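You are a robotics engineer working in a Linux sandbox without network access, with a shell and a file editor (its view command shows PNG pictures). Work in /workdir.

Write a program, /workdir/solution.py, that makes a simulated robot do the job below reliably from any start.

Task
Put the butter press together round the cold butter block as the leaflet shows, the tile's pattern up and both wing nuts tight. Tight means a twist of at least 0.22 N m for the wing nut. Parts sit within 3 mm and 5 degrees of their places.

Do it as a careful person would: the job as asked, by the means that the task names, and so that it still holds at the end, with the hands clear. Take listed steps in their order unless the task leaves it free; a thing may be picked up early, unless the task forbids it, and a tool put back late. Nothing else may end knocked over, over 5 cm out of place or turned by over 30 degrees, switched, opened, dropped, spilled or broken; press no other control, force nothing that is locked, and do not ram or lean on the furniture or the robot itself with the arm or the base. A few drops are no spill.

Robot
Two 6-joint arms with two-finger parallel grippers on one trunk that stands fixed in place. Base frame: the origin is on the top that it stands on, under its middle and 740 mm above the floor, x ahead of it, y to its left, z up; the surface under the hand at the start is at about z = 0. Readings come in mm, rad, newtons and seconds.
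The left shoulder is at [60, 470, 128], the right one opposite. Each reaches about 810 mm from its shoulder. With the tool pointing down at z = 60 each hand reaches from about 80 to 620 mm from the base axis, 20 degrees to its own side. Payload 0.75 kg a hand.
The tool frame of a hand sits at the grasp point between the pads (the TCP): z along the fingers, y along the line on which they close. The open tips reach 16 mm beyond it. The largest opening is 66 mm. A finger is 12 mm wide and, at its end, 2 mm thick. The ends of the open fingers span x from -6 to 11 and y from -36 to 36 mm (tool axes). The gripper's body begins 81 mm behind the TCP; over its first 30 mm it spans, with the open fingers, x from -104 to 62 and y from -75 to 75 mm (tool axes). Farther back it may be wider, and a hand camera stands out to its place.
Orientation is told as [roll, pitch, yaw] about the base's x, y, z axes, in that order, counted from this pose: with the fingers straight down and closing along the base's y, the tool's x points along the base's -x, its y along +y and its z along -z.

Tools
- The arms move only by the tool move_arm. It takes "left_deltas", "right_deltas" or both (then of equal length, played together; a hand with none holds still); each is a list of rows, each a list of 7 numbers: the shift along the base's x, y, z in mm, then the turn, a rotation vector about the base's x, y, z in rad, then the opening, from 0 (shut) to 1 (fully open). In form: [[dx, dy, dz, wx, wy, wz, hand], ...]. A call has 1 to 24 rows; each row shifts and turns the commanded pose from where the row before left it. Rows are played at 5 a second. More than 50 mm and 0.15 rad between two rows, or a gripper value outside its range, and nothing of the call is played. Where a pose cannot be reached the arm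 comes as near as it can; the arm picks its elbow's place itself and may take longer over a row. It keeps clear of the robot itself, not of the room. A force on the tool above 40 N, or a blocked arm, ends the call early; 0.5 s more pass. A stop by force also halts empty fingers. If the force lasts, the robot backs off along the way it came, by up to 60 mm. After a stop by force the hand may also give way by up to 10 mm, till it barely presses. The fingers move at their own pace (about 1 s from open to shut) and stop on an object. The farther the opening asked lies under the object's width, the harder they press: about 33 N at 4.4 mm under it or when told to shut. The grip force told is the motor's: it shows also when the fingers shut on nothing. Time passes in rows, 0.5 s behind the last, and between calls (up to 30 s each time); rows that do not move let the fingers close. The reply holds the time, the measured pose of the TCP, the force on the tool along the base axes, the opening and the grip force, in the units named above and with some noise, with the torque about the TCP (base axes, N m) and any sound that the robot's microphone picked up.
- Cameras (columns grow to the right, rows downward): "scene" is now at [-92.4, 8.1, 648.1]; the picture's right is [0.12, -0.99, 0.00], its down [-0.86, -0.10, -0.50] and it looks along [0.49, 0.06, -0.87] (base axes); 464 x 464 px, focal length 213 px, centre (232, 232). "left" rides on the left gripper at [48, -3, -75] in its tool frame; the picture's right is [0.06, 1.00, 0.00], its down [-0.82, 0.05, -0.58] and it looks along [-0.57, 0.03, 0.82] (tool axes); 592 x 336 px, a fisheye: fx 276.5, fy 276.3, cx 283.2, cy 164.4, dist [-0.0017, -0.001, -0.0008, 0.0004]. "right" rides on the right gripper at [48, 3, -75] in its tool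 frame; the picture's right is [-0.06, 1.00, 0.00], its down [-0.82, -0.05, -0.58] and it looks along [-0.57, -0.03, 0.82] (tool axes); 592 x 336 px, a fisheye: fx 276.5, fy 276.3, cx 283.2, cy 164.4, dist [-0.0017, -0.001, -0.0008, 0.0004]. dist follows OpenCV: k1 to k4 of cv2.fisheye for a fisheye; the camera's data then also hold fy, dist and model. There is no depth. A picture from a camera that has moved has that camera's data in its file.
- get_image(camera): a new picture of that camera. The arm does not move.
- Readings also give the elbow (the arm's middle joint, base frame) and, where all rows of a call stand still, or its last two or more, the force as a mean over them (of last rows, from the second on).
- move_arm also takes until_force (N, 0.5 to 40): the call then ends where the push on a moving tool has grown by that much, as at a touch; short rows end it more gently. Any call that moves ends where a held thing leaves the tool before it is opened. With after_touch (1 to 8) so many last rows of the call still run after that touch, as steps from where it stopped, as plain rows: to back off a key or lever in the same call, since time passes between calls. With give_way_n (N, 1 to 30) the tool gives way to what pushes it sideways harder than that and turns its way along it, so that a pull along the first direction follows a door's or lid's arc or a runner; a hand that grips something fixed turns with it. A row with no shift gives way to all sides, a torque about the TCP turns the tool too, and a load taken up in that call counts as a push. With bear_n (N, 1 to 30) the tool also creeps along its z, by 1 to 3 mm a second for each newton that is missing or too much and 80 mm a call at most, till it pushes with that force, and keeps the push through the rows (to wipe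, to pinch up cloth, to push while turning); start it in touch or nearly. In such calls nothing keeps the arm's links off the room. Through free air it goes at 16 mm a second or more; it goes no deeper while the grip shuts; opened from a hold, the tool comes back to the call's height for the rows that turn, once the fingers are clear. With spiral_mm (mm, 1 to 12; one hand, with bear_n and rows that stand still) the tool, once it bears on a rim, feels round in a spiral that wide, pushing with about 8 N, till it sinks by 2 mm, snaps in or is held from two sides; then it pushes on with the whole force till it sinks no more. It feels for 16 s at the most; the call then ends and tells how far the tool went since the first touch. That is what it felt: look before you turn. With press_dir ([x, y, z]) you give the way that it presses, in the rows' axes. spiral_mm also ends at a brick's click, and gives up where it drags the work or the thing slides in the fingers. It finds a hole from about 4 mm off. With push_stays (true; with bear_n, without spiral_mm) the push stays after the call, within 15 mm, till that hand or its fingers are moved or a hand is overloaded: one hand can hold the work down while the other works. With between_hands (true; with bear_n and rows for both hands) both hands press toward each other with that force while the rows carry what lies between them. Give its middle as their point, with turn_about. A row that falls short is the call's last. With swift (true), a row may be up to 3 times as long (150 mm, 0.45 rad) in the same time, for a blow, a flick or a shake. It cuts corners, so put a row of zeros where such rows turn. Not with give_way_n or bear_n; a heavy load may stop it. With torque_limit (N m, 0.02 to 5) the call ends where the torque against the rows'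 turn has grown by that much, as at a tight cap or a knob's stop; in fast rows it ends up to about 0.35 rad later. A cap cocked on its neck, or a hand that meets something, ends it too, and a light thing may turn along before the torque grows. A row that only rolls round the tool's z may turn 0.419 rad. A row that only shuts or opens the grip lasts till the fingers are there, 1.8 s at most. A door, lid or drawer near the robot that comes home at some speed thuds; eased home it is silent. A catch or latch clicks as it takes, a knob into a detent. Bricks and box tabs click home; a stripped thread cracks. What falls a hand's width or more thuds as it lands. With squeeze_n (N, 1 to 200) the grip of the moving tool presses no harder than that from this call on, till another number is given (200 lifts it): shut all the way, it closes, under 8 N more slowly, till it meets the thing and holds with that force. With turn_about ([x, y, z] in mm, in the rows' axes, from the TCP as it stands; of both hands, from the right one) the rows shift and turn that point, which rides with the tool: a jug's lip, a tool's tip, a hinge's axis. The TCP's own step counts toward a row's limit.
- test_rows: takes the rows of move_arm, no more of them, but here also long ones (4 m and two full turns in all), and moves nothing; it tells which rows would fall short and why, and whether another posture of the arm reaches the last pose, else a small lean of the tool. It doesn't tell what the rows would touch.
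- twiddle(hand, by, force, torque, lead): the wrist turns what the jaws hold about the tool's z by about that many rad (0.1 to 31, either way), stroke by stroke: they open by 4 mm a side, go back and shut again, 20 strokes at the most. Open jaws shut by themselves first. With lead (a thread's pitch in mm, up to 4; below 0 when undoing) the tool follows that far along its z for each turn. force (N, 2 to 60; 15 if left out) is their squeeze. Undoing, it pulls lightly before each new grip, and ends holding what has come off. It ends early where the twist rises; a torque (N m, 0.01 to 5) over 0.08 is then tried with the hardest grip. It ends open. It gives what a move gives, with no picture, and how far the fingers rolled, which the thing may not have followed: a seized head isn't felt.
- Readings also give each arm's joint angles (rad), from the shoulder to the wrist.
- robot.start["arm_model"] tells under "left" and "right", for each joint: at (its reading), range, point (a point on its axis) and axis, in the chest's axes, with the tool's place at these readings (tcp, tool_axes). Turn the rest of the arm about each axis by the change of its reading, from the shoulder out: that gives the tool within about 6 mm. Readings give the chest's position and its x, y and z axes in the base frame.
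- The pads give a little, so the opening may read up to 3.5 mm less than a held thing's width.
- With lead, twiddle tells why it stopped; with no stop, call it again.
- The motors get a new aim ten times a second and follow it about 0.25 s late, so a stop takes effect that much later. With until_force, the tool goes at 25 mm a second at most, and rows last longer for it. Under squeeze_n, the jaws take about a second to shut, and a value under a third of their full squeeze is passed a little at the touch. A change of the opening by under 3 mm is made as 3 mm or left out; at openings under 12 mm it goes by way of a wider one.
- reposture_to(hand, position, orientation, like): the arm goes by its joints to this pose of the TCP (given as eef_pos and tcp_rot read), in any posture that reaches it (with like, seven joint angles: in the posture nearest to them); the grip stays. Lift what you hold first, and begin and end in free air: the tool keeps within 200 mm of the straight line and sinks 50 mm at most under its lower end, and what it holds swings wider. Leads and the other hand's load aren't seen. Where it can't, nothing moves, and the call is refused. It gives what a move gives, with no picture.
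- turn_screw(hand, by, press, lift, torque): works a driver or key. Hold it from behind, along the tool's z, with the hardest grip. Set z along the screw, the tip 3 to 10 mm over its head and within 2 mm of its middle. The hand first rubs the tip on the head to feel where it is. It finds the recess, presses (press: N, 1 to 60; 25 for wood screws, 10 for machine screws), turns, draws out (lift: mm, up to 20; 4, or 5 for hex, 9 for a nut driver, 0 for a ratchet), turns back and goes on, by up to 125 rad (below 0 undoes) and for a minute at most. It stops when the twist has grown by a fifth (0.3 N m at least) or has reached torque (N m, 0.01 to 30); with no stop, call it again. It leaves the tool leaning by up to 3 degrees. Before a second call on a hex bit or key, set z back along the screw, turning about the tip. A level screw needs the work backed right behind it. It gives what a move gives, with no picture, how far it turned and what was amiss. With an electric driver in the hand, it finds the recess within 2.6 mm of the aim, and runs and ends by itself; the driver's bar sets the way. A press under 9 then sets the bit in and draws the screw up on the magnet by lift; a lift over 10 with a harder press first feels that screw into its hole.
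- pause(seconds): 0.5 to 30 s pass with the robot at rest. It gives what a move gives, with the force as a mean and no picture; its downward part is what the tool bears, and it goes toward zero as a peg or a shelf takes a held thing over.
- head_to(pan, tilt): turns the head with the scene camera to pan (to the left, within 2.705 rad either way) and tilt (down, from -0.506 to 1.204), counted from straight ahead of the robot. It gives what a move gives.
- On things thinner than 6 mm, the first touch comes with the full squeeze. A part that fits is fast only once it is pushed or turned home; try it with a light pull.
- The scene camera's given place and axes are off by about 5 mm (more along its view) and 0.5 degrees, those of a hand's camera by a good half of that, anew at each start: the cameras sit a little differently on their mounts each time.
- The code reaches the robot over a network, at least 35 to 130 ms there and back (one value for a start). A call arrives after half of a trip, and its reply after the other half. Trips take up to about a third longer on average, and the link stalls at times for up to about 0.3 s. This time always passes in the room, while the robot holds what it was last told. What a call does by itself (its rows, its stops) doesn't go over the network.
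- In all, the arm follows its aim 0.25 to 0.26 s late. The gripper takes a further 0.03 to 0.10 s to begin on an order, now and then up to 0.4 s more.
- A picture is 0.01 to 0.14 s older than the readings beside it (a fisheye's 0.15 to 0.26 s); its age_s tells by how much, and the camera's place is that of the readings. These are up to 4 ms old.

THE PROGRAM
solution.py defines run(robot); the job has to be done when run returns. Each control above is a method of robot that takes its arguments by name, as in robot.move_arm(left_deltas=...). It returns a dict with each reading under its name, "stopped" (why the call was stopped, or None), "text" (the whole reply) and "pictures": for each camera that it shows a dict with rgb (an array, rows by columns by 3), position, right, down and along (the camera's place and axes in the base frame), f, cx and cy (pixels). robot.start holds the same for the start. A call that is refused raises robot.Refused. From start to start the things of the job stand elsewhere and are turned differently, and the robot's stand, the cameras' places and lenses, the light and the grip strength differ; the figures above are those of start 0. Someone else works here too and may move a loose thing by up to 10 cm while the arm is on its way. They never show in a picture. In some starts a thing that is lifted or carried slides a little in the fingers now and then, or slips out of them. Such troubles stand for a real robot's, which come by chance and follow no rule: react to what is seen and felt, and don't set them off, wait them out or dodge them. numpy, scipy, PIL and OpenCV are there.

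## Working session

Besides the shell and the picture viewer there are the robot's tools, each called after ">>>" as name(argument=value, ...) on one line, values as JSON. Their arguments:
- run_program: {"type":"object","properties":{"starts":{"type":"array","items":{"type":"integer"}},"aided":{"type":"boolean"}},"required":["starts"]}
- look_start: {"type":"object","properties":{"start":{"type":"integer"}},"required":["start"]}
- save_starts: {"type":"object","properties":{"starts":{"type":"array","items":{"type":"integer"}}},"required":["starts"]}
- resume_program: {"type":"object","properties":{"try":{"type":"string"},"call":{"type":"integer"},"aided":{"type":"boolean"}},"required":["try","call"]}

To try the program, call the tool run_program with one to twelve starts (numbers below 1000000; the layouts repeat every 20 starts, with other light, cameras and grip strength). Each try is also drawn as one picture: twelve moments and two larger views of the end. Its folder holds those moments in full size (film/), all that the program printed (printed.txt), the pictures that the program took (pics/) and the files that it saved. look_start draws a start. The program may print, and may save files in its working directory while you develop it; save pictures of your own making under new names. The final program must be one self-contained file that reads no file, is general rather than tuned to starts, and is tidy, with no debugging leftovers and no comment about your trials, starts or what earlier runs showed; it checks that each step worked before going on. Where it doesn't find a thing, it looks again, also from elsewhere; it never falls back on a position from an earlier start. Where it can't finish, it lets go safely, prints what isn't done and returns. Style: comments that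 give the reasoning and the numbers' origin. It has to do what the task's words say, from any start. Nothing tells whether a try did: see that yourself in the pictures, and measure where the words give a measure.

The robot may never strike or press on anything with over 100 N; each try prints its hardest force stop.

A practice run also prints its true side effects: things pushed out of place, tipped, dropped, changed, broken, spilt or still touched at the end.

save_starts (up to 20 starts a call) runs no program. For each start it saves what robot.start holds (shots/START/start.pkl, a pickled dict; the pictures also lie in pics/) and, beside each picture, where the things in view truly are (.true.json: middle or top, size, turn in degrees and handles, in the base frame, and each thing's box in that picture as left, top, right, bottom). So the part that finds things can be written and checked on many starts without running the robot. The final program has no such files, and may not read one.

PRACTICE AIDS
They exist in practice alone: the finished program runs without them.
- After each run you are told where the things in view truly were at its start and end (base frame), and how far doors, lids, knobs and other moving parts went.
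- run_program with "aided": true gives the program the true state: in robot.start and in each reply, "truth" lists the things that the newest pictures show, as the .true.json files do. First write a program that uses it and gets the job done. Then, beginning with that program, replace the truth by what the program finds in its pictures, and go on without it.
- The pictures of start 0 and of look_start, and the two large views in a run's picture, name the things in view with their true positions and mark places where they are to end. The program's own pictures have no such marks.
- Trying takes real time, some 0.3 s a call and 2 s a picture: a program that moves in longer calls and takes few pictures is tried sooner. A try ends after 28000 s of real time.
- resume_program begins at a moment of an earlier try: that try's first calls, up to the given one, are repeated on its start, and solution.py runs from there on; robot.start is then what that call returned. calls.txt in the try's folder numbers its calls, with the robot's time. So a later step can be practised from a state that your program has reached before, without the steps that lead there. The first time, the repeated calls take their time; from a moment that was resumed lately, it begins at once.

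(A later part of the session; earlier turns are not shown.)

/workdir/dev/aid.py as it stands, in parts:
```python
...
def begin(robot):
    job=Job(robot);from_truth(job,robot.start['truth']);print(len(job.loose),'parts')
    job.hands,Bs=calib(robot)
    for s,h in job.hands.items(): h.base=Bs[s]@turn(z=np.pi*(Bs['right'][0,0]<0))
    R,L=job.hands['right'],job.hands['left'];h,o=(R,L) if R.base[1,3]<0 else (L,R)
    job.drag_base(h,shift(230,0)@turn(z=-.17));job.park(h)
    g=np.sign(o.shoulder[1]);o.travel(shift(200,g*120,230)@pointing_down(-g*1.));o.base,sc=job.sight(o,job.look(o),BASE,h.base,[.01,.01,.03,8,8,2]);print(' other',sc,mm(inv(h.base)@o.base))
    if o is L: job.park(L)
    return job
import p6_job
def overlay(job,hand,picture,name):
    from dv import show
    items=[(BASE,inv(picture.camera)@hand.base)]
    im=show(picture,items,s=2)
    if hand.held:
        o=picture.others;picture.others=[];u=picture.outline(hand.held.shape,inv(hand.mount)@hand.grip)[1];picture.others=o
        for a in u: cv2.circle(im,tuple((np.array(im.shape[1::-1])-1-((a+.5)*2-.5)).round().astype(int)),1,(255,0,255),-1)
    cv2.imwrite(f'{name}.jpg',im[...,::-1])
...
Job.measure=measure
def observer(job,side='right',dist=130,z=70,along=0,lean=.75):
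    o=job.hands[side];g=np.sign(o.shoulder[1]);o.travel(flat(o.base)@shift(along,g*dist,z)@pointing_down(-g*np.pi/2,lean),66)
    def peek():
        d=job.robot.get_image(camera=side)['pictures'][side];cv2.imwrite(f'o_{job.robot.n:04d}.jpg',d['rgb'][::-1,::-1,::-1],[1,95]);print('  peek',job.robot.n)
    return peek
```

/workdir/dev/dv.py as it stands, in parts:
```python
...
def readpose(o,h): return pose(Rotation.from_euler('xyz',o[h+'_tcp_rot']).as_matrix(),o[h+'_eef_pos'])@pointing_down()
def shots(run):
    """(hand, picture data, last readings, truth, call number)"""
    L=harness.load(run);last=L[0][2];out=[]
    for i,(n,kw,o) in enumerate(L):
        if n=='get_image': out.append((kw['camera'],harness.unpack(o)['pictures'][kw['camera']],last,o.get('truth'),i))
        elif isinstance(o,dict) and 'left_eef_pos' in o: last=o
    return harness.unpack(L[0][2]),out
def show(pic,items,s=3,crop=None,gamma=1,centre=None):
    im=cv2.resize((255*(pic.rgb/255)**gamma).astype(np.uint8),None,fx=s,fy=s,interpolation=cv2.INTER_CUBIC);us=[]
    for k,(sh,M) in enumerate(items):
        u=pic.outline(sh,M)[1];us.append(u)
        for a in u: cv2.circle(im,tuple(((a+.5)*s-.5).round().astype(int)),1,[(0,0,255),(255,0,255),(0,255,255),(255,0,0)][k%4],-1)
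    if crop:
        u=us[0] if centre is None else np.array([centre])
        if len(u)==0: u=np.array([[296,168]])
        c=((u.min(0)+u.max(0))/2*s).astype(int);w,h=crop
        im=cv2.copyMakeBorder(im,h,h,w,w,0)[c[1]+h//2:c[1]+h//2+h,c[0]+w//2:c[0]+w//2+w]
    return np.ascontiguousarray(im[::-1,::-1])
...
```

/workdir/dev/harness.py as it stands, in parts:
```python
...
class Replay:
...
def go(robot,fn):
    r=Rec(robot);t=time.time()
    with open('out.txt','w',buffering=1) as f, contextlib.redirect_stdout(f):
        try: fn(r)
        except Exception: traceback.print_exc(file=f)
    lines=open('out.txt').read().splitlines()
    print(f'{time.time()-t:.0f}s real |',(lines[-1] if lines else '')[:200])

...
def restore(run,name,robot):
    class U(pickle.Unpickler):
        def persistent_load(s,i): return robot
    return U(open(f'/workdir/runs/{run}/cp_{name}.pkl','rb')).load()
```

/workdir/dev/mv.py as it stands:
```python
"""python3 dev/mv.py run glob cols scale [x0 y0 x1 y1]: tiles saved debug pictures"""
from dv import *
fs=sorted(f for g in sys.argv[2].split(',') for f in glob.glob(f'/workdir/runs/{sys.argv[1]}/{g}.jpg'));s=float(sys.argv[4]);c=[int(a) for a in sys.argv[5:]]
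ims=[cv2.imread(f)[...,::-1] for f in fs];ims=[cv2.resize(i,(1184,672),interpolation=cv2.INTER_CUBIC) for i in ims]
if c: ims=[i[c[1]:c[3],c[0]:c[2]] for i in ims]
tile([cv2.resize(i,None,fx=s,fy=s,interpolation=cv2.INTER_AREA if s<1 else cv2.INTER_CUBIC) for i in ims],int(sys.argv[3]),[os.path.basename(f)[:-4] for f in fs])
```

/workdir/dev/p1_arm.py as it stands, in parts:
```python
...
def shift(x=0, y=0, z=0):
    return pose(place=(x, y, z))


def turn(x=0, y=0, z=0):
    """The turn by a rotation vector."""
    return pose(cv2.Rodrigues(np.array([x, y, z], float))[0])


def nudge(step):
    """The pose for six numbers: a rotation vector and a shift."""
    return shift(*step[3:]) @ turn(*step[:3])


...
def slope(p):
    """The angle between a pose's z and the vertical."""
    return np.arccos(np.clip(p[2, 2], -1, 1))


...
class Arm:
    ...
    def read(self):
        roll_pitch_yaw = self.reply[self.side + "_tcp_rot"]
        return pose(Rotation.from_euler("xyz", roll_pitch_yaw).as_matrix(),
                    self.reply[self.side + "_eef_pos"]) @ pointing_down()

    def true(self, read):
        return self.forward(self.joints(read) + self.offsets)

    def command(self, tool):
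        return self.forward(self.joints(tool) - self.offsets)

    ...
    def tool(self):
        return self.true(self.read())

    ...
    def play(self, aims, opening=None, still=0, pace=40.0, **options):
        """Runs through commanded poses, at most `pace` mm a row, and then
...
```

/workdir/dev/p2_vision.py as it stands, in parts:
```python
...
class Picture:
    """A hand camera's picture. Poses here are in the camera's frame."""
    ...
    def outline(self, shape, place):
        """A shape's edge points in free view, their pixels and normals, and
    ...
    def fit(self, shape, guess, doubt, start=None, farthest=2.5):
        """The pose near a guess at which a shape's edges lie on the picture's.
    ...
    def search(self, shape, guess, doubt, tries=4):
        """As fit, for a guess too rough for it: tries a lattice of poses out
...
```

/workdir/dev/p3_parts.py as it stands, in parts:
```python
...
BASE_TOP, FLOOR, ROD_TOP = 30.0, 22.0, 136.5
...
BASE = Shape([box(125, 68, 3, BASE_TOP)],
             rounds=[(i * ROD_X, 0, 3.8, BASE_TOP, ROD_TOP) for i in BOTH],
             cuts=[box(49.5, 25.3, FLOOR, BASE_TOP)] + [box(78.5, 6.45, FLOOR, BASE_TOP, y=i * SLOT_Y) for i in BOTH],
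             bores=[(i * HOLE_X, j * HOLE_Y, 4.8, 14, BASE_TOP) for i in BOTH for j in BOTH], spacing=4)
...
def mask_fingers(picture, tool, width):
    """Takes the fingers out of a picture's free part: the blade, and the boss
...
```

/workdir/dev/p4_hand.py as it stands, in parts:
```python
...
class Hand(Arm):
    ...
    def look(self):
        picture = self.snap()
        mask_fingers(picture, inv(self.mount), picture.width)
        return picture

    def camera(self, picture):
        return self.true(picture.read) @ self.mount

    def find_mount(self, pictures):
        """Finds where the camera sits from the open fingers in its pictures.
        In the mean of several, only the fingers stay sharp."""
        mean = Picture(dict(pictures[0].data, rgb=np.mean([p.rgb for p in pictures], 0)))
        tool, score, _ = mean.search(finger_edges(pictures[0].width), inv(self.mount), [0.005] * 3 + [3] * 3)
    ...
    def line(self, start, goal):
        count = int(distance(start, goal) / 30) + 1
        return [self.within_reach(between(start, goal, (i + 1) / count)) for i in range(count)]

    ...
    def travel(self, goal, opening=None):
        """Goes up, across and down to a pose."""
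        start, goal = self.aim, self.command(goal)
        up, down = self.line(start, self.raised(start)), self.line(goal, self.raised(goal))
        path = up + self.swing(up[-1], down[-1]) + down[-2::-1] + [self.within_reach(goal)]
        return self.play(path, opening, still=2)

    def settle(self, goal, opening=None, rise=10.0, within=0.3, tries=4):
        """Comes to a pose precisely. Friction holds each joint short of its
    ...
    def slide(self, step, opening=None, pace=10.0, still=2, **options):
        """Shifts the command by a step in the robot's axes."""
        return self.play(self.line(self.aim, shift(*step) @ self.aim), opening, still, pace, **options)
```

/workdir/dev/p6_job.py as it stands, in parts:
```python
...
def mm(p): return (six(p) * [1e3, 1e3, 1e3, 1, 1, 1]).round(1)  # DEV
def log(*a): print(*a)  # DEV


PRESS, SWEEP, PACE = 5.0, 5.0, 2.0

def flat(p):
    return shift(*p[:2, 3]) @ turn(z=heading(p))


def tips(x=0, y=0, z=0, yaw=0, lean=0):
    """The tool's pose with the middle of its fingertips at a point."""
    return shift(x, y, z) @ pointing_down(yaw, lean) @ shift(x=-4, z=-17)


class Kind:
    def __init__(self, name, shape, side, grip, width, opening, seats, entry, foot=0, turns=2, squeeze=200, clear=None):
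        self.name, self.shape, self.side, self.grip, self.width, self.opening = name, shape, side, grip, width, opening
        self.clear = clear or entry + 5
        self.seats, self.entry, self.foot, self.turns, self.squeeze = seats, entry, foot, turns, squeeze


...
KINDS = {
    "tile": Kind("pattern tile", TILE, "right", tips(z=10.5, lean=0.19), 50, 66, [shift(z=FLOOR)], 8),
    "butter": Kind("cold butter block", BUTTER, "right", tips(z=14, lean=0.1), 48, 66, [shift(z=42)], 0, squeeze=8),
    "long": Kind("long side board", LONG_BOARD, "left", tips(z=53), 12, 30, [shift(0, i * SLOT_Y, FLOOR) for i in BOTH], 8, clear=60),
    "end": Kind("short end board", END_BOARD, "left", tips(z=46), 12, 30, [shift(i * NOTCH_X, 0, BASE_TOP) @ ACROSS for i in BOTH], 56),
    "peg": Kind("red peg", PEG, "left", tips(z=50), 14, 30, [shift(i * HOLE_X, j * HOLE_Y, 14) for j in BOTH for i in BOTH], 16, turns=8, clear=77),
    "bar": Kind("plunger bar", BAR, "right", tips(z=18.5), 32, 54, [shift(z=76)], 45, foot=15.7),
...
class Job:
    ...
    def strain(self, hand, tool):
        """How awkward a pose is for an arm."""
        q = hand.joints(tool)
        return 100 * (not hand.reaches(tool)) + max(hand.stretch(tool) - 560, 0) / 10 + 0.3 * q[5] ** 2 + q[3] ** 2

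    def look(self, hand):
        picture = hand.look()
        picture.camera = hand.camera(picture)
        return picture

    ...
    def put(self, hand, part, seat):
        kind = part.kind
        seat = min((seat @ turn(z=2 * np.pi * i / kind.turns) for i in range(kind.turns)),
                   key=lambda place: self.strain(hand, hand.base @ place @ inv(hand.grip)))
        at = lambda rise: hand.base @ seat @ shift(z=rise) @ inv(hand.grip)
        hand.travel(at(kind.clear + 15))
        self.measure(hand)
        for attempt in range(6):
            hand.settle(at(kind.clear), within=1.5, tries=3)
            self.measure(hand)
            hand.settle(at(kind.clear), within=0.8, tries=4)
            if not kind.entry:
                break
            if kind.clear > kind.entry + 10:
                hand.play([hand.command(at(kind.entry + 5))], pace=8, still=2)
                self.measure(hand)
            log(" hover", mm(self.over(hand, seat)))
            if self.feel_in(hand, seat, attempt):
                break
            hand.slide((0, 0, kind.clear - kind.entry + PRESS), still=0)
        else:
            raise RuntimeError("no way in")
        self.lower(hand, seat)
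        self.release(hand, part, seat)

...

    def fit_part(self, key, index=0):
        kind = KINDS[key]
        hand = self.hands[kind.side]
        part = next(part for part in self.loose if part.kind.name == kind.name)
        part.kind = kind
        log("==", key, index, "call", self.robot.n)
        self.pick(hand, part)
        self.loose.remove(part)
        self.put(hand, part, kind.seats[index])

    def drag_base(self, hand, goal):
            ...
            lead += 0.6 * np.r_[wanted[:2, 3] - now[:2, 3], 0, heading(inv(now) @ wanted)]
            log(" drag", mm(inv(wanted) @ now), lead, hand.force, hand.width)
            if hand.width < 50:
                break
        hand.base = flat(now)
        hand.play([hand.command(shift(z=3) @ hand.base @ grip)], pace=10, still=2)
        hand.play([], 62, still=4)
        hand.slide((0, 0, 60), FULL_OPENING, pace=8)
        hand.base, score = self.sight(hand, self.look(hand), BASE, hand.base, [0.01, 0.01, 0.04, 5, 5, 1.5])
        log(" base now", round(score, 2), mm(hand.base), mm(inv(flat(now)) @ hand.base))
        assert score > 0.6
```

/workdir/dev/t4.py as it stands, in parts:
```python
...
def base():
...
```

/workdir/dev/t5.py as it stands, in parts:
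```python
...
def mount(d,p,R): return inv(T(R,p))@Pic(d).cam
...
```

```bash
cd /workdir; cat runs/018*/out.txt; cd dev; python3 mv.py 018_start17 'o_*' 2 0.7
```

```text
 far 0.95 [ 6.3 -9.2 13.4 -1.7 -3.4 -0.2] 0.011
 near 0.9 [10.9  0.6 -2.1  0.1  1.  -0.5] 0.019
 at grip [ 1.2  3.3  3.4  0.7 -0.4  0.4]
 shut 10.9 31.1 [-2.7  5.3  5.4  1.3 -0.3  1.1]
 lifted None 10.9 [-0.4  0.  -3.9]
 held 0.88 [  8.4 -19.2  -5.9   1.6   0.5  -1.6] [  5.8 -24.5  -0.4   3.3   0.6  -0.4]
 held 0.8 [ -4.5 -13.5  -3.2   2.7   0.   -2.2] [  1.3 -38.   -3.7   6.1   0.7  -2.6]
 base 0.81 [ 4.7  3.7  1.3 -0.5  0.3  0.2]
 held 0.83 [ 9.7 -0.  -0.8  0.5  0.6 -0.3] [ 11.1 -38.   -4.3   6.6   1.3  -2.9]
 base 0.75 [-3.8 -0.2  0.8  0.   0.  -0. ]
  peek 21
CHECKPOINT board call 21
[ 0.5  1.8  0.6 -0.3 -0.1 59.7] [  3.5 -12.5   1.1]
45 [-0.5  0.8 -1.9 -0.2  0.4 45.2] [  3.9 -12.8   0.9]
30 [-0.5  0.8 -2.3  0.5  1.  30.2] [  3.4 -11.9   1.1]
  peek 24
 held 0.76 [-0.5 -3.2 -0.3  0.3 -0.1  0.1] [ 10.6 -41.2  -4.6   6.9   1.2  -2.8]
 base 0.76 [-2.2 -0.1 -0.8 -0.2 -0.3  1. ]
20 [-2.7 -4.4  0.1  1.5  0.4 23.2] [  3.3 -11.    0.7]
13 [ 0.2 -2.3  1.8  0.8  1.8 14.3] [  4.5 -11.2   0.2]
  peek 28
 held 0.76 [-28.1   6.9   1.1  -1.1  -1.8   1.3] [-17.5 -34.2  -4.1   5.7  -0.6  -1.5]
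 base 0.82 [-3.8 -0.5  0.4 -0.1  0.1 -0.3]
8 [-10.8  -5.5  -0.2   2.5   2.5  14.1] [-0.3 -0.7 -2.3]
3 [-14.7  -8.6  -0.2   3.4   2.   12.4] [ 2.6 -5.2  0.5]
  peek 32
 held 0.8 [13.2 52.   8.5 -3.3  0.1  3.9] [-4.3 17.9  4.2  2.3 -0.5  2.2]
 base 0.83 [10.   0.1 -1.4  0.5 -0.2 -0.9]
done
```

View /workdir/v/a.png

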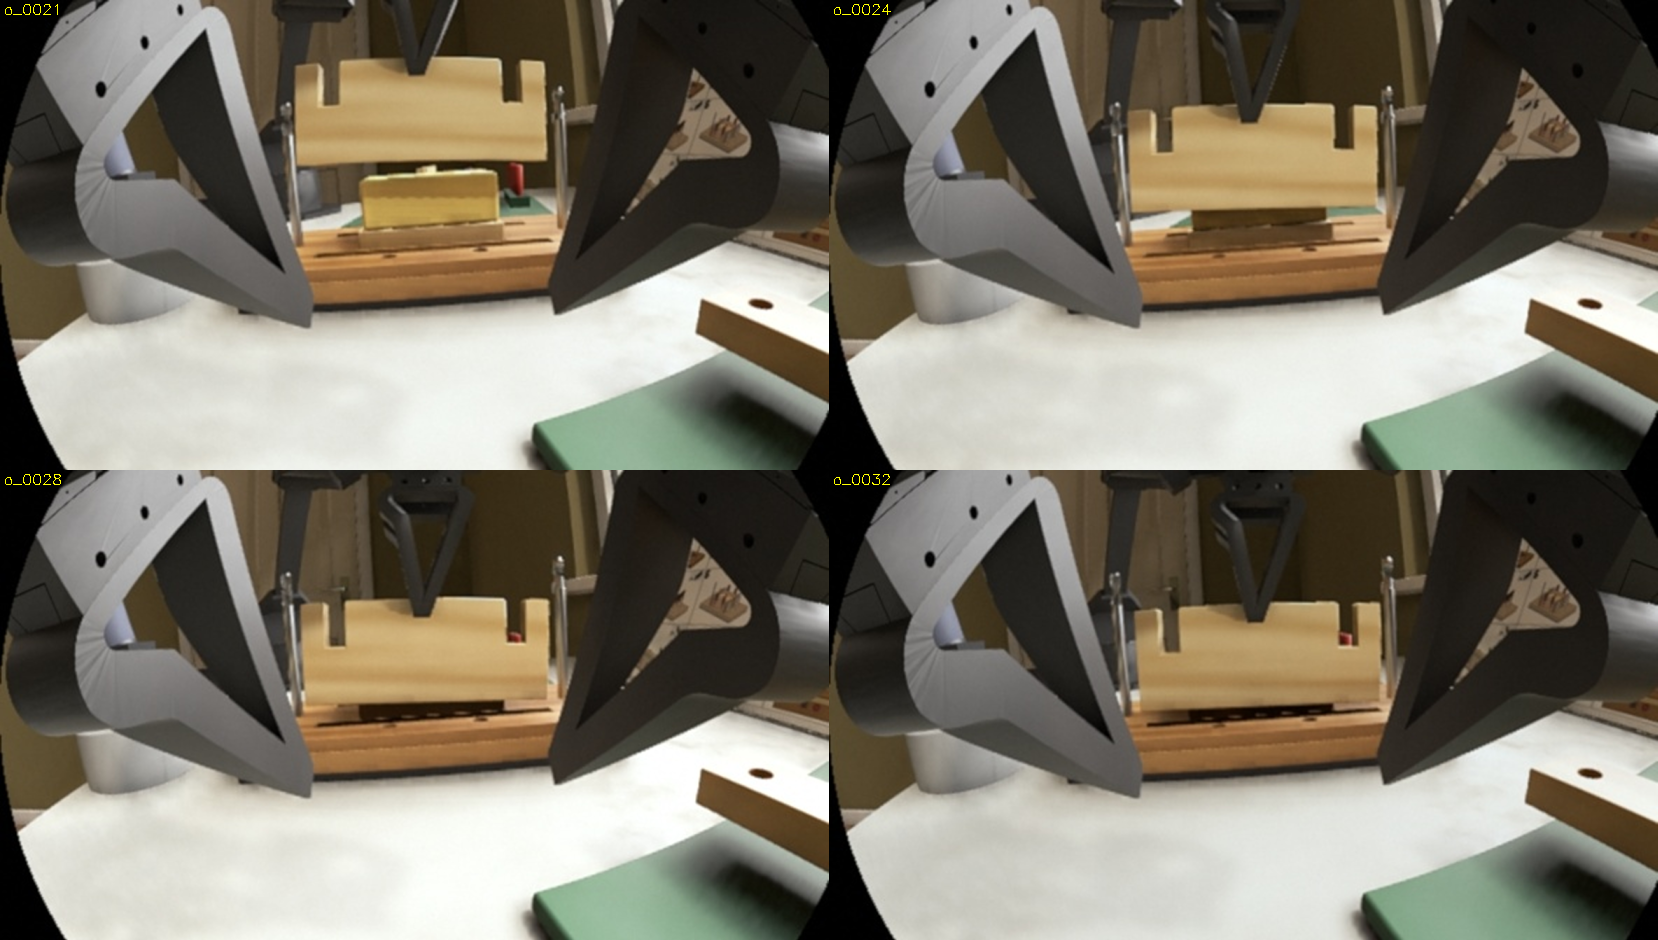

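```bash
cd /workdir/dev; cat > t24.py <<'E'
from aid import *
from dv import *
rb=harness.Replay('018_start17');job,part,seat=harness.restore('018_start17','board',rb);L,R=job.hands['left'],job.hands['right']
st,S=shots('018_start17');print([(s[0],s[4]) for s in S]);ims=[]
def pic(i,h):
    p=Picture(S[i][1]);p.read=readpose(S[i][2],h.side);p.width=S[i][2][h.side+'_gripper_width'];mask_fingers(p,inv(h.mount),p.width);p.camera=h.camera(p);return p
print('seat',mm(seat),'grip',mm(KINDS['long'].grip@L.grip))
for io,il in ((5,4),(6,7),(8,9),(10,11)):
    po=pic(io,R);tool=L.true(readpose(S[io][2],'left'));G=inv(L.base)@tool@L.grip
    po.others=[(q.kind.shape,inv(po.camera)@R.base@q.seat) for q in job.placed]+[(LONG_BOARD,inv(po.camera)@R.base@G)]
    B,sb,_=po.search(BASE,inv(po.camera)@R.base,[.01,.01,.01,3,3,3],8);B,sb,_=po.fit(BASE,B,ANY_POSE);po.others=[]
    F,sf,told=po.search(LONG_BOARD,B@G,[.02,.03,.01,3,3,3],8);F,sf,told=po.fit(LONG_BOARD,F,[.01,.1,.1,9,9,9])
    print('obs',round(sb,2),round(sf,2),mm(inv(seat)@inv(B)@F),'sd',(np.sqrt(np.diag(np.linalg.inv(told)))*[1e3,1e3,1e3,1,1,1]).round(1),'-> grip',mm(KINDS['long'].grip@inv(tool)@L.base@inv(B)@F))
    p=pic(il,L);g0=inv(KINDS['long'].grip)
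    F2,s2,told=p.search(LONG_BOARD,inv(L.mount)@g0,[.005,.04,.01,3,.5,3],12)
    print('   own',round(s2,2),mm(KINDS['long'].grip@L.mount@F2),'sd',(np.sqrt(np.diag(np.linalg.inv(told+np.diag(1/ANY_POSE**2))))*[1e3,1e3,1e3,1,1,1]).round(1),p.spill)
    if io in(6,10): ims+=[show(po,[(LONG_BOARD,F),(BASE,B)],s=3,crop=(800,900)),show(p,[(LONG_BOARD,F2)],s=3,crop=(400,900))]
cv2.imwrite('/workdir/v/a.png',np.hstack([ims[0][200:],ims[1][:700],ims[3][:700]])[...,::-1])
E
python3 t24.py
```

```text
[('left', 5), ('left', 8), ('left', 12), ('left', 15), ('left', 18), ('right', 21), ('right', 24), ('left', 25), ('right', 28), ('left', 29), ('right', 32), ('left', 33)]
seat [  0.   0.   0.   0. -34.  22.] grip [ 11.1 -38.   -4.3   6.6   1.3  -2.9]
obs 0.8 0.88 [ 1.2 45.  10.8 -3.4 -1.2 64.3] sd [14.5  1.8  8.7  0.2  0.7  0.1] -> grip [11.7  5.2  6.1  3.3  0.1  1.5]
   own 0.82 [  9.9 -38.   -4.2   6.5   1.2  -2.8] sd [1.3 5.1 0.9 0.5 0.1 0.4] 0.17402372411227496
obs 0.78 0.85 [-0.6 41.7 11.3 -3.   0.2 34.7] sd [15.7  1.6  9.   0.2  0.7  0.1] -> grip [10.7  2.7  9.5  2.9  0.4  1.5]
   own 0.79 [ 1.  -3.3  1.4 -0.7 -0.3  3.5] sd [18.   4.8  1.   0.5  1.1  0.4] 0.24142399252066055
obs 0.8 0.83 [-8.5 43.4  3.2 -3.4  0.2 19.6] sd [14.   1.5  9.7  0.2  0.6  0.1] -> grip [ 4.2  4.6 -2.3  2.7 -0.   1.3]
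   own 0.79 [ 0.7 -9.5 -0.6 -1.3 -0.3  4.1] sd [18.6  6.4  1.2  0.5  1.2  0.4] 0.16930858332706133
obs 0.76 0.83 [-10.4  29.5   1.8  -0.2   2.6  16.3] sd [13.9  1.5  9.3  0.2  0.6  0.1] -> grip [-7.1  4.4 -1.6  2.4 -0.   1.3]
   own 0.81 [ 0.8 -5.8  0.2 -0.6 -0.3  3.5] sd [18.9  5.2  1.1  0.5  1.2  0.4] 0.18938491553195763
```

```bash
cd /workdir/dev; cat > t25.py <<'E'
exec(open('t24.py').read().split("print('seat'")[0])
G=inv(KINDS['long'].grip)@nudge([0,.004,0,2.7,0,1.4]);ims=[]
for il in (2,7,11):
    p=pic(il,L);F,s,told=p.fit(LONG_BOARD,inv(L.mount)@G,[.002,.002,.01,.1,.5,.1]);print(s,mm(inv(G)@L.mount@F))
    ims.append(show(p,[(LONG_BOARD,F)],s=5,crop=(420,1000),centre=(280,165)))
    ims.append(show(p,[],s=5)[150:1150,1330:1650])
cv2.imwrite('/workdir/v/a.png',np.hstack([ims[0],ims[2],ims[3],ims[4]])[...,::-1])
E
sed -i 's/^        u=us\[0\] if centre/        u=us[0] if centre/' dv.py; python3 t25.py
```

```text
[('left', 5), ('left', 8), ('left', 12), ('left', 15), ('left', 18), ('right', 21), ('right', 24), ('left', 25), ('right', 28), ('left', 29), ('right', 32), ('left', 33)]
0.766813908987131 [ 3.3  0.3  1.5 -0.   0.4 -0.1]
0.6926718196152502 [-4.1  0.5  3.7  0.  -0.4  0.1]
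0.7647834280754506 [-3.6  0.6  2.9  0.  -0.4  0.1]
```

View /workdir/v/a.png

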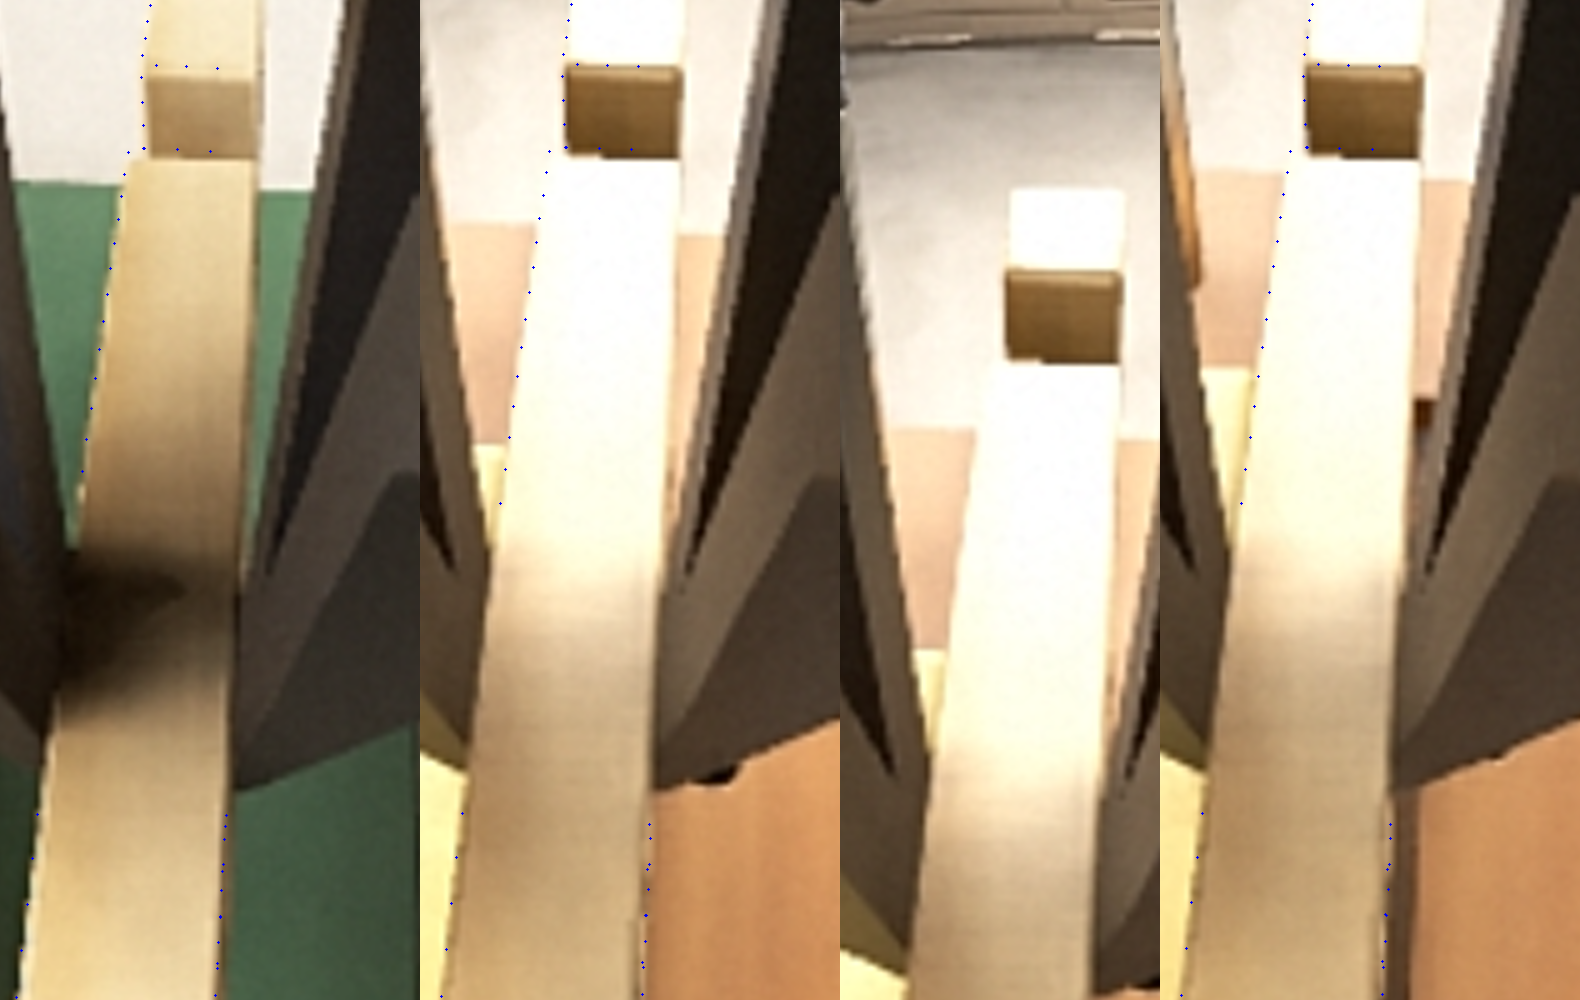

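```bash
cd /workdir
python3 - <<'E'
s=open('dev/p6_job.py').read()
a=s.index('    def look(self, hand):');b=s.index('    def fit_part(')
s=s[:a]+'''    def other(self, hand):
        return self.hands["left" if hand.side == "right" else "right"]

    def load(self, hand):
        """The pose of what a hand holds, counted from the base."""
        return inv(hand.base) @ hand.tool @ hand.grip

    def sight(self, picture, shape, place, doubt, tries=4, but=None):
        """Fits a shape in a picture, near a pose in the room."""
        seen, base = inv(picture.camera), inv(picture.camera) @ picture.hand.base
        picture.others = [(part.kind.shape, base @ part.seat) for part in self.placed if part is not but]
        picture.others += [(hand.held.shape, base @ self.load(hand)) for hand in self.hands.values()
                           if hand.held and hand is not but]
        if shape is not BASE:
            picture.others.append((BASE, base))
        found, score, told = picture.search(shape, seen @ place, doubt, tries)
        if score < 0.6:
            wider = picture.search(shape, seen @ place, np.multiply(doubt, [1, 1, 3, 4, 4, 1]), 8)[0]
            found, score, told = max((found, score, told), picture.search(shape, wider, doubt), key=lambda fit: fit[1])
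        return picture.camera @ found, score

    def watch(self, hand):
        """Brings a hand to where it sees the press from the side, obliquely."""
        toward = -np.sign(hand.shoulder[1]) * 0.95
        hand.travel(flat(hand.base) @ turn(z=toward) @ tips(x=-185, z=60, lean=0.7), FULL_OPENING)
        hand.slide((0, 0, 0))
        self.see_base(hand, [0.01, 0.01, 0.01, 4, 4, 3])

    def see_base(self, hand, doubt=(0.006, 0.006, 0.008, 2, 2, 1.5)):
        picture = hand.look()
        base, score = self.sight(picture, BASE, hand.base, doubt)
        log(" base", hand.side[0], round(score, 2), mm(inv(hand.base) @ base))
        assert score > 0.45
        hand.base = base
        DEBUG(self, picture, BASE, base)  # DEV
        return picture

    def pick(self, hand, part):
        kind = part.kind
        part.place = min((part.place @ turn(z=2 * np.pi * i / kind.turns) for i in range(kind.turns)),
                         key=lambda place: self.strain(hand, place @ kind.grip))
        length = kind.shape.points[:, 0].max()
        hand.travel(shift(z=60) @ part.place @ shift(x=min(35 - length, 0)) @ kind.grip, FULL_OPENING)
        old = part.place
        part.place, score = self.sight(hand.look(), kind.shape, part.place, [0.05, 0.05, 0.03, 3, 3, 2], 8)
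        log(" far", round(score, 2), mm(inv(old) @ part.place), round(slope(part.place), 3))
        if slope(part.place) < 0.04:
            part.place = shift(z=part.place[2, 3]) @ flat(part.place)
        hand.settle(shift(z=22) @ part.place @ kind.grip, min(kind.opening + 10, FULL_OPENING), within=1.5, tries=3)
        old = part.place
        part.place, score = self.sight(hand.look(), kind.shape, part.place, [0.003, 0.003, 0.01, 1, 1, 0.7])
        log(" near", round(score, 2), mm(inv(old) @ part.place), round(slope(part.place), 3))
        hand.play(hand.line(hand.aim, hand.command(part.place @ kind.grip)), kind.opening, pace=8, still=2)
        hand.play([], 0, still=8, squeeze_n=kind.squeeze)
        log(" shut", hand.width, hand.reply[hand.side + "_grip_force"], mm(inv(part.place @ kind.grip) @ hand.tool))
        hand.held = kind
        hand.hold(inv(hand.tool) @ part.place)
        stopped = hand.slide((0, 0, 45), pace=8, still=0)

    def measure(self, hand):
        """Sees where the base is, and how the load sits in the fingers."""
        picture = self.see_base(hand)
        if not hand.held.own_eye:
            picture = self.see_base(self.other(hand))
        base = picture.hand.base
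        found, score = self.sight(picture, hand.held.shape, base @ self.load(hand), [0.006, 0.04, 0.006, 2, 0.3, 2], but=hand)
        DEBUG(self, picture, hand.held.shape, found)  # DEV
        grip = inv(hand.tool) @ hand.base @ inv(base) @ found
        log(" held", round(score, 2), mm(inv(hand.grip) @ grip), mm(hand.held.grip @ grip))
        hand.hold(grip)

    def over(self, hand, seat):
        """The load's pose, counted from its seat."""
        return inv(seat) @ self.load(hand)

    def feel_in(self, hand, seat):
        """Presses the load lightly on the rim and sweeps it to and fro till it sinks."""
        kind = hand.held
        height = lambda: self.over(hand, seat)[2, 3] - kind.entry
        options = dict(bear_n=PRESS, press_dir=[0, 0, -1])
        hand.play([], still=4, **options)
        log(" press", mm(self.over(hand, seat)), hand.force)
        for angle in np.pi * np.array([0.5, 0, 0.25, 0.75, 0.5, 0]):
            if height() < -6:
                break
            way = SWEEP * (hand.base @ seat @ turn(z=angle))[:3, 0]
            middle = hand.aim
            hand.play([shift(*way) @ middle, shift(*-way) @ middle, middle], pace=PACE, still=1, **options)
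            log(" sweep", mm(self.over(hand, seat)), hand.force)
        hand.aim = hand.read()
        return height() < -6

    def put(self, hand, part, seat):
        kind = part.kind
        aside = shift(y=kind.aside * np.sign(seat[1, 3]))
        seat = min((seat @ turn(z=2 * np.pi * i / kind.turns) for i in range(kind.turns)),
                   key=lambda place: self.strain(hand, hand.base @ place @ inv(hand.grip)))
        at = lambda rise: hand.base @ aside @ seat @ shift(z=rise) @ inv(hand.grip)
        hand.travel(at(kind.clear + 15))
        for attempt in range(BENCH):
            hand.settle(at(kind.clear + 3), within=2, tries=2)
            self.measure(hand)
            hand.settle(at(kind.clear), within=0.8, tries=4)
            if kind.clear > kind.entry + 10:
                hand.play([hand.command(at(kind.entry + 2))], pace=8, still=2)
            log(" hover", mm(self.over(hand, seat)))
            done = self.feel_in(hand, seat)
            self.measure(hand)
            log(" ->", done, mm(self.over(hand, seat)))
            if done and BENCH != 7:
                break
            hand.slide((0, 0, kind.clear + 8 - self.over(hand, seat)[2, 3]), still=0)
        else:
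            raise RuntimeError("no way in")
        self.release(hand, part, seat)

    def release(self, hand, part, seat):
        kind = part.kind
        hand.play([], min(kind.width + 6, FULL_OPENING), still=5)
        hand.held = None
        hand.slide((0, 0, 18), pace=4, still=0)
        hand.slide((0, 0, 45), FULL_OPENING, still=4)
        part.seat = seat
        self.placed.append(part)
        picture = self.see_base(hand)
        found, score = self.sight(picture, kind.shape, hand.base @ seat, [0.02, 0.02, 0.02, 1.5, 1.5, 3], but=part)
        log(" placed", round(score, 2), mm(inv(hand.base @ seat) @ found))

'''+s[b:]
s=s.replace("PRESS, SWEEP, PACE = 5.0, 5.0, 2.0","PRESS, SWEEP, PACE, BENCH = 2.0, 6.0, 1.5, 5\ndef DEBUG(*a): pass  # DEV")
s=s.replace("clear=None):","clear=None, aside=0, own_eye=False):").replace("        self.clear = clear or entry + 5\n","        self.clear, self.aside, self.own_eye = clear or entry + 5, aside, own_eye\n")
s=s.replace("clear=60)","clear=60, aside=1.5)").replace("clear=77)","clear=77, aside=1.5)").replace("[shift(z=FLOOR)], 8)","[shift(z=FLOOR)], 8, own_eye=True)")
s=s.replace("        self.measure(hand)\n        hand.settle(shift(z=14)","        self.see_base(hand)\n        hand.settle(shift(z=14)").replace("self.sight(hand, self.look(hand), BASE","self.sight(hand.look(), BASE")
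open('dev/p6_job.py','w').write(s)
s=open('dev/p4_hand.py').read()
s=s.replace('''        mask_fingers(picture, inv(self.mount), picture.width)
        return picture
''','''        mask_fingers(picture, inv(self.mount), picture.width)
        picture.hand, picture.camera = self, self.camera(picture)
        return picture

    def hold(self, grip):
        """Notes how the load sits. The pads centre it and square it up, so
        only its shifts along them and its turn between them are taken."""
        _, pitch, _, x, _, z = six(self.held.grip @ grip)
        self.grip = inv(self.held.grip) @ nudge([0, pitch, 0, x, 0, z])
''')
open('dev/p4_hand.py','w').write(s)
s=open('dev/aid.py').read()
a=s.index('def overlay');b=s.index('def observer')
s=s[:a]+'''def DEBUG(job,picture,shape,place):
    from dv import show
    picture.drawn=getattr(picture,'drawn',[])+[picture.outline(shape,inv(picture.camera)@place)[1]]
    im=cv2.resize(picture.rgb.astype(np.uint8),None,fx=2,fy=2,interpolation=cv2.INTER_CUBIC)
    for k,u in enumerate(picture.drawn):
        for a in u: cv2.circle(im,tuple(((a+.5)*2-.5).round().astype(int)),1,[(0,0,255),(255,0,255),(0,255,255)][k%3],-1)
    cv2.imwrite(f'm_{job.robot.n:04d}.jpg',im[::-1,::-1,::-1])
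p6_job.DEBUG=DEBUG
def resume(run,name,robot):
    job=harness.restore(run,name,robot)
    for p in job.loose+job.placed: p.kind=next(k for k in KINDS.values() if k.name==p.kind.name)
    for h in job.hands.values():
        if h.held: h.held=next(k for k in KINDS.values() if k.name==h.held.name)
    return job
'''
s=s.replace("job.sight(o,job.look(o),","job.sight(o.look(),")
open('dev/aid.py','w').write(s)
E
cat > solution.py <<'E'
import sys; sys.path.insert(0,'/workdir/dev')
from aid import *
def main(robot):
    job=resume('017_start17','butter',robot);R,L=job.hands['right'],job.hands['left']
    job.watch(R);p6_job.BENCH=7
    job.fit_part('long',0)
    print('done')
def run(robot): harness.go(robot,main)
E
```

```text
(no output)
```

>>> resume_program(try="017_start17", call=96)

```text
start 17: the program ran to its end; ended at 376 s after 106 calls; force stops 0; side effects: none; picture: runs/019_start17/film.png
truly, at the start (base frame, mm): butter press base middle [340.0, 10.0, 68.0], turned 167.0 degrees; pattern tile middle [145.0, -294.0, 10.0], turned 1.0 degrees; cold butter block middle [149.0, -202.0, 17.0], turned 146.0 degrees; long side board middle [254.0, 360.0, 40.0], turned -109.0 degrees; short end board middle [382.0, 351.0, 36.0], turned -109.0 degrees; spacer collar middle [481.0, -198.0, 14.0], turned 157.0 degrees; long side board middle [309.0, 342.0, 40.0], turned -109.0 degrees; short end board middle [353.0, 228.0, 36.0], turned -109.0 degrees; red peg middle [464.0, 357.0, 39.0], turned 71.0 degrees; red peg middle [453.0, 323.0, 39.0], turned 71.0 degrees; red peg middle [441.0, 289.0, 39.0], turned 71.0 degrees; red peg middle [430.0, 255.0, 39.0], turned 71.0 degrees; plunger bar middle [316.0, -312.0, 23.0], turned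 92.0 degrees; wing nut middle [466.0, -251.0, 17.0], turned 140.0 degrees; wing nut middle [519.0, -385.0, 9.0], turned -39.0 degrees; green parts board middle [339.0, 300.0, 12.0], turned -109.0 degrees
truly, at the end (base frame, mm): butter press base middle [240.0, -8.0, 68.0], turned 170.0 degrees; pattern tile middle [239.0, -8.0, 32.0], turned -10.0 degrees; cold butter block middle [236.0, -3.0, 59.0], turned -10.0 degrees; long side board middle [404.0, -118.0, 23.0], turned -25.0 degrees; short end board middle [382.0, 351.0, 36.0], turned -109.0 degrees; long side board middle [309.0, 342.0, 40.0], turned -109.0 degrees; short end board middle [353.0, 228.0, 36.0], turned -109.0 degrees; spacer collar middle [520.0, -307.0, 10.0], turned -142.0 degrees; red peg middle [464.0, 357.0, 39.0], turned 71.0 degrees; red peg middle [453.0, 323.0, 39.0], turned 71.0 degrees; red peg middle [441.0, 289.0, 39.0], turned 71.0 degrees; red peg middle [430.0, 255.0, 39.0], turned 71.0 degrees; plunger bar middle [316.0, -312.0, 23.0], turned 92.0 degrees; wing nut middle [466.0, -251.0, 17.0], turned 140.0 degrees; wing nut middle [519.0, -385.0, 9.0], turned -39.0 degrees; green parts board middle [370.0, -322.0, 4.0], turned -90.0 degrees
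169s real | RuntimeError: no way in
```

```bash
cd /workdir; head -12 runs/019*/out.txt; tail -n +13 runs/019*/out.txt | grep -v '^ base' | cut -c1-75 | head -50; ls runs/019*/m_* | head -5
```

```text
 base r 0.79 [  2.3  -4.9 -10.5   2.    1.   -0.3]
== long 0 call 4
 far 0.93 [ 2.  -4.5 12.  -0.7 -3.2 -2. ] 0.005
 near 0.94 [ 0.8 -0.2 -1.3 -0.9 -0.6 -0.1] 0.001
 shut 10.9 31.3 [-0.1  3.9 -2.1  1.6  0.6 -0.3]
 base l 0.79 [ 2.1  0.4  2.1 -0.7  0.3  0.2]
 base r 0.82 [ 3.4  0.2 -4.2  0.2  1.8  2.7]
 held 0.32 [ 1.7 13.5 -3.8  2.5 -0.7 -6.2] [ 1.7  9.6 -3.8  4.4 -0.7 -6.5]
 hover [-2.6 -2.5 -1.9  1.   0.4 12. ]
 press [-4.6 -2.5 -2.1  1.2  0.2  5.7] [ 3.7 -9.7  0.8]
 sweep [-17.5  -9.6  -4.3   2.9   0.3 -26.4] [ 2.1 -8.3  3.4]
 base l 0.71 [ 1.4  2.3 -1.7 -0.  -0.5 -0.5]
 held 0.33 [-1.6 -3.7 50.4  2.7  0.9 -5.1] [ -1.4   5.9  50.4   7.1   0.9 -
 -> True [-18.9 -15.6  -2.6   5.8   0.6 -30.8]
 held 0.33 [-1.6  7.3  1.2  3.7  0.4 -5.9] [ -1.6  13.2   1.2  10.7   0.4 -
 hover [ 1.8 -4.2 -3.9  0.4  1.  10.7]
 press [ 0.8 -4.2 -4.1  0.6  0.8  4.8] [  2.7 -10.6   1.2]
 sweep [ -6.2  -7.3  -3.1   1.4   1.6 -28.4] [ 2.8 -8.1  1.2]
 held 0.56 [ -1.6  29.4  36.6 -13.8   0.2 -10.6] [ -1.4  42.6  36.6  -3.2  
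 -> True [ -4.5  19.7  -3.  -11.6   2.2 -38.7]
 held 0.33 [-1.  12.   4.2  4.2 -0.6 -5.8] [ -1.   54.6   4.2   0.8  -0.6 -
 hover [-3.5 -3.4  1.3  0.9  0.8  9.8]
 press [-1.6 -1.4  1.3  0.5  1.1  3. ] [  3.3 -11.1   1.9]
 sweep [ -8.4  -5.6   4.9   1.8   2.3 -30.9] [ 2.4 -7.9  1.1]
 held 0.53 [  0.7  18.1  16.1 -12.7  -0.1  -8.4] [  1.1  72.7  16.  -12.4  
 -> True [-11.4  13.    7.1 -10.9   2.5 -38.7]
 held 0.29 [-7.1 35.7 27.2 10.8  2.5 -2.6] [ -6.1 108.4  27.5  -1.8   2.5 -
 hover [ 0.2 -2.1  4.2 -0.2  0.2 12.7]
 press [ 5.1 -0.   4.6 -0.8  1.8  3.7] [  3.2 -11.2   1.6]
 sweep [ -1.7  -2.3   5.7   0.6   2.8 -33.2] [  3.5 -10.2   0.7]
 held 0.55 [ -2.7  -6.2 -14.4   0.4  -1.4  -6. ] [ -3.5 102.2 -14.3  -2.1  
 -> True [ -0.7  -8.4   7.2   1.2   2.9 -38.2]
 held 0.33 [-1.  13.1  8.3  1.4  0.2 -4.4] [ -0.6 115.3   8.3  -1.1   0.2 -
 hover [-0.  -2.2  1.  -0.3  0.3  9.6]
 press [-0.  -2.3  0.8 -0.5  0.5  2.8] [ 3.4 -9.3  1.5]
 sweep [ -6.8  -4.6   3.    0.3   1.6 -32. ] [ 2.2 -8.9  1.7]
 held 0.58 [  7.2 -16.7 -38.9  -2.8  -1.3  -6.3] [  5.   98.6 -39.3  -4.6  
 -> True [ -8.4 -23.2   4.2  -2.1   1.5 -37.5]
 held 0.32 [-2.5 12.   1.4 -4.   0.1 -4.9] [ -2.4 110.5   1.6  -9.    0.1 -
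 hover [ 2.9 -2.5 -3.3 -0.3  1.   9.1]
 press [ 0.9 -2.6 -1.7  0.1  0.6  2.5] [  4.2 -12.3   1.7]
 sweep [  1.   -0.7   0.2   1.1   3.7 -35.1] [  2.9 -10.4   1.2]
 held 0.55 [ -3.6 -25.6 -37.   -1.6  -2.3  -3.5] [ -5.6  85.  -36.7 -11.   
 -> True [ -1.5 -25.1   1.5  -0.8   3.9 -38.2]
 held 0.3 [-2.7 28.9 52.  -5.1  1.5 -4.7] [ -0.5 113.8  52.1 -16.5   1.5 -7
 hover [-0.4  0.4  2.6 -1.1  0.4 11.7]
 press [ 1.6  2.4  0.6 -1.   0.4  2.6] [  2.8 -12.2   3.6]
 sweep [  1.8   0.    3.4  -0.4   1.8 -35.2] [  2.9 -12.2   2.1]
 held 0.58 [-3.5 -4.6 -5.7  0.4 -0.3 -3.4] [ -3.8 109.2  -5.5 -16.5  -0.3 -
 -> True [  4.4  -1.6   5.9   0.4   1.4 -38. ]
Traceback (most recent call last):
  File "/workdir/dev/harness.py", line 41, in go
    try: fn(r)
         ~~^^^
  File "solution.py", line 6, in main
    job.fit_part('long',0)
    ~~~~~~~~~~~~^^^^^^^^^^
  File "/workdir/dev/p6_job.py", line 192, in fit_part
    self.put(hand, part, kind.seats[index])
    ~~~~~~~~^^^^^^^^^^^^^^^^^^^^^^^^^^^^^^^
  File "/workdir/dev/p6_job.py", line 169, in put
    raise RuntimeError("no way in")
runs/019_start17/m_0004.jpg
runs/019_start17/m_0017.jpg
runs/019_start17/m_0018.jpg
runs/019_start17/m_0025.jpg
runs/019_start17/m_0026.jpg
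```

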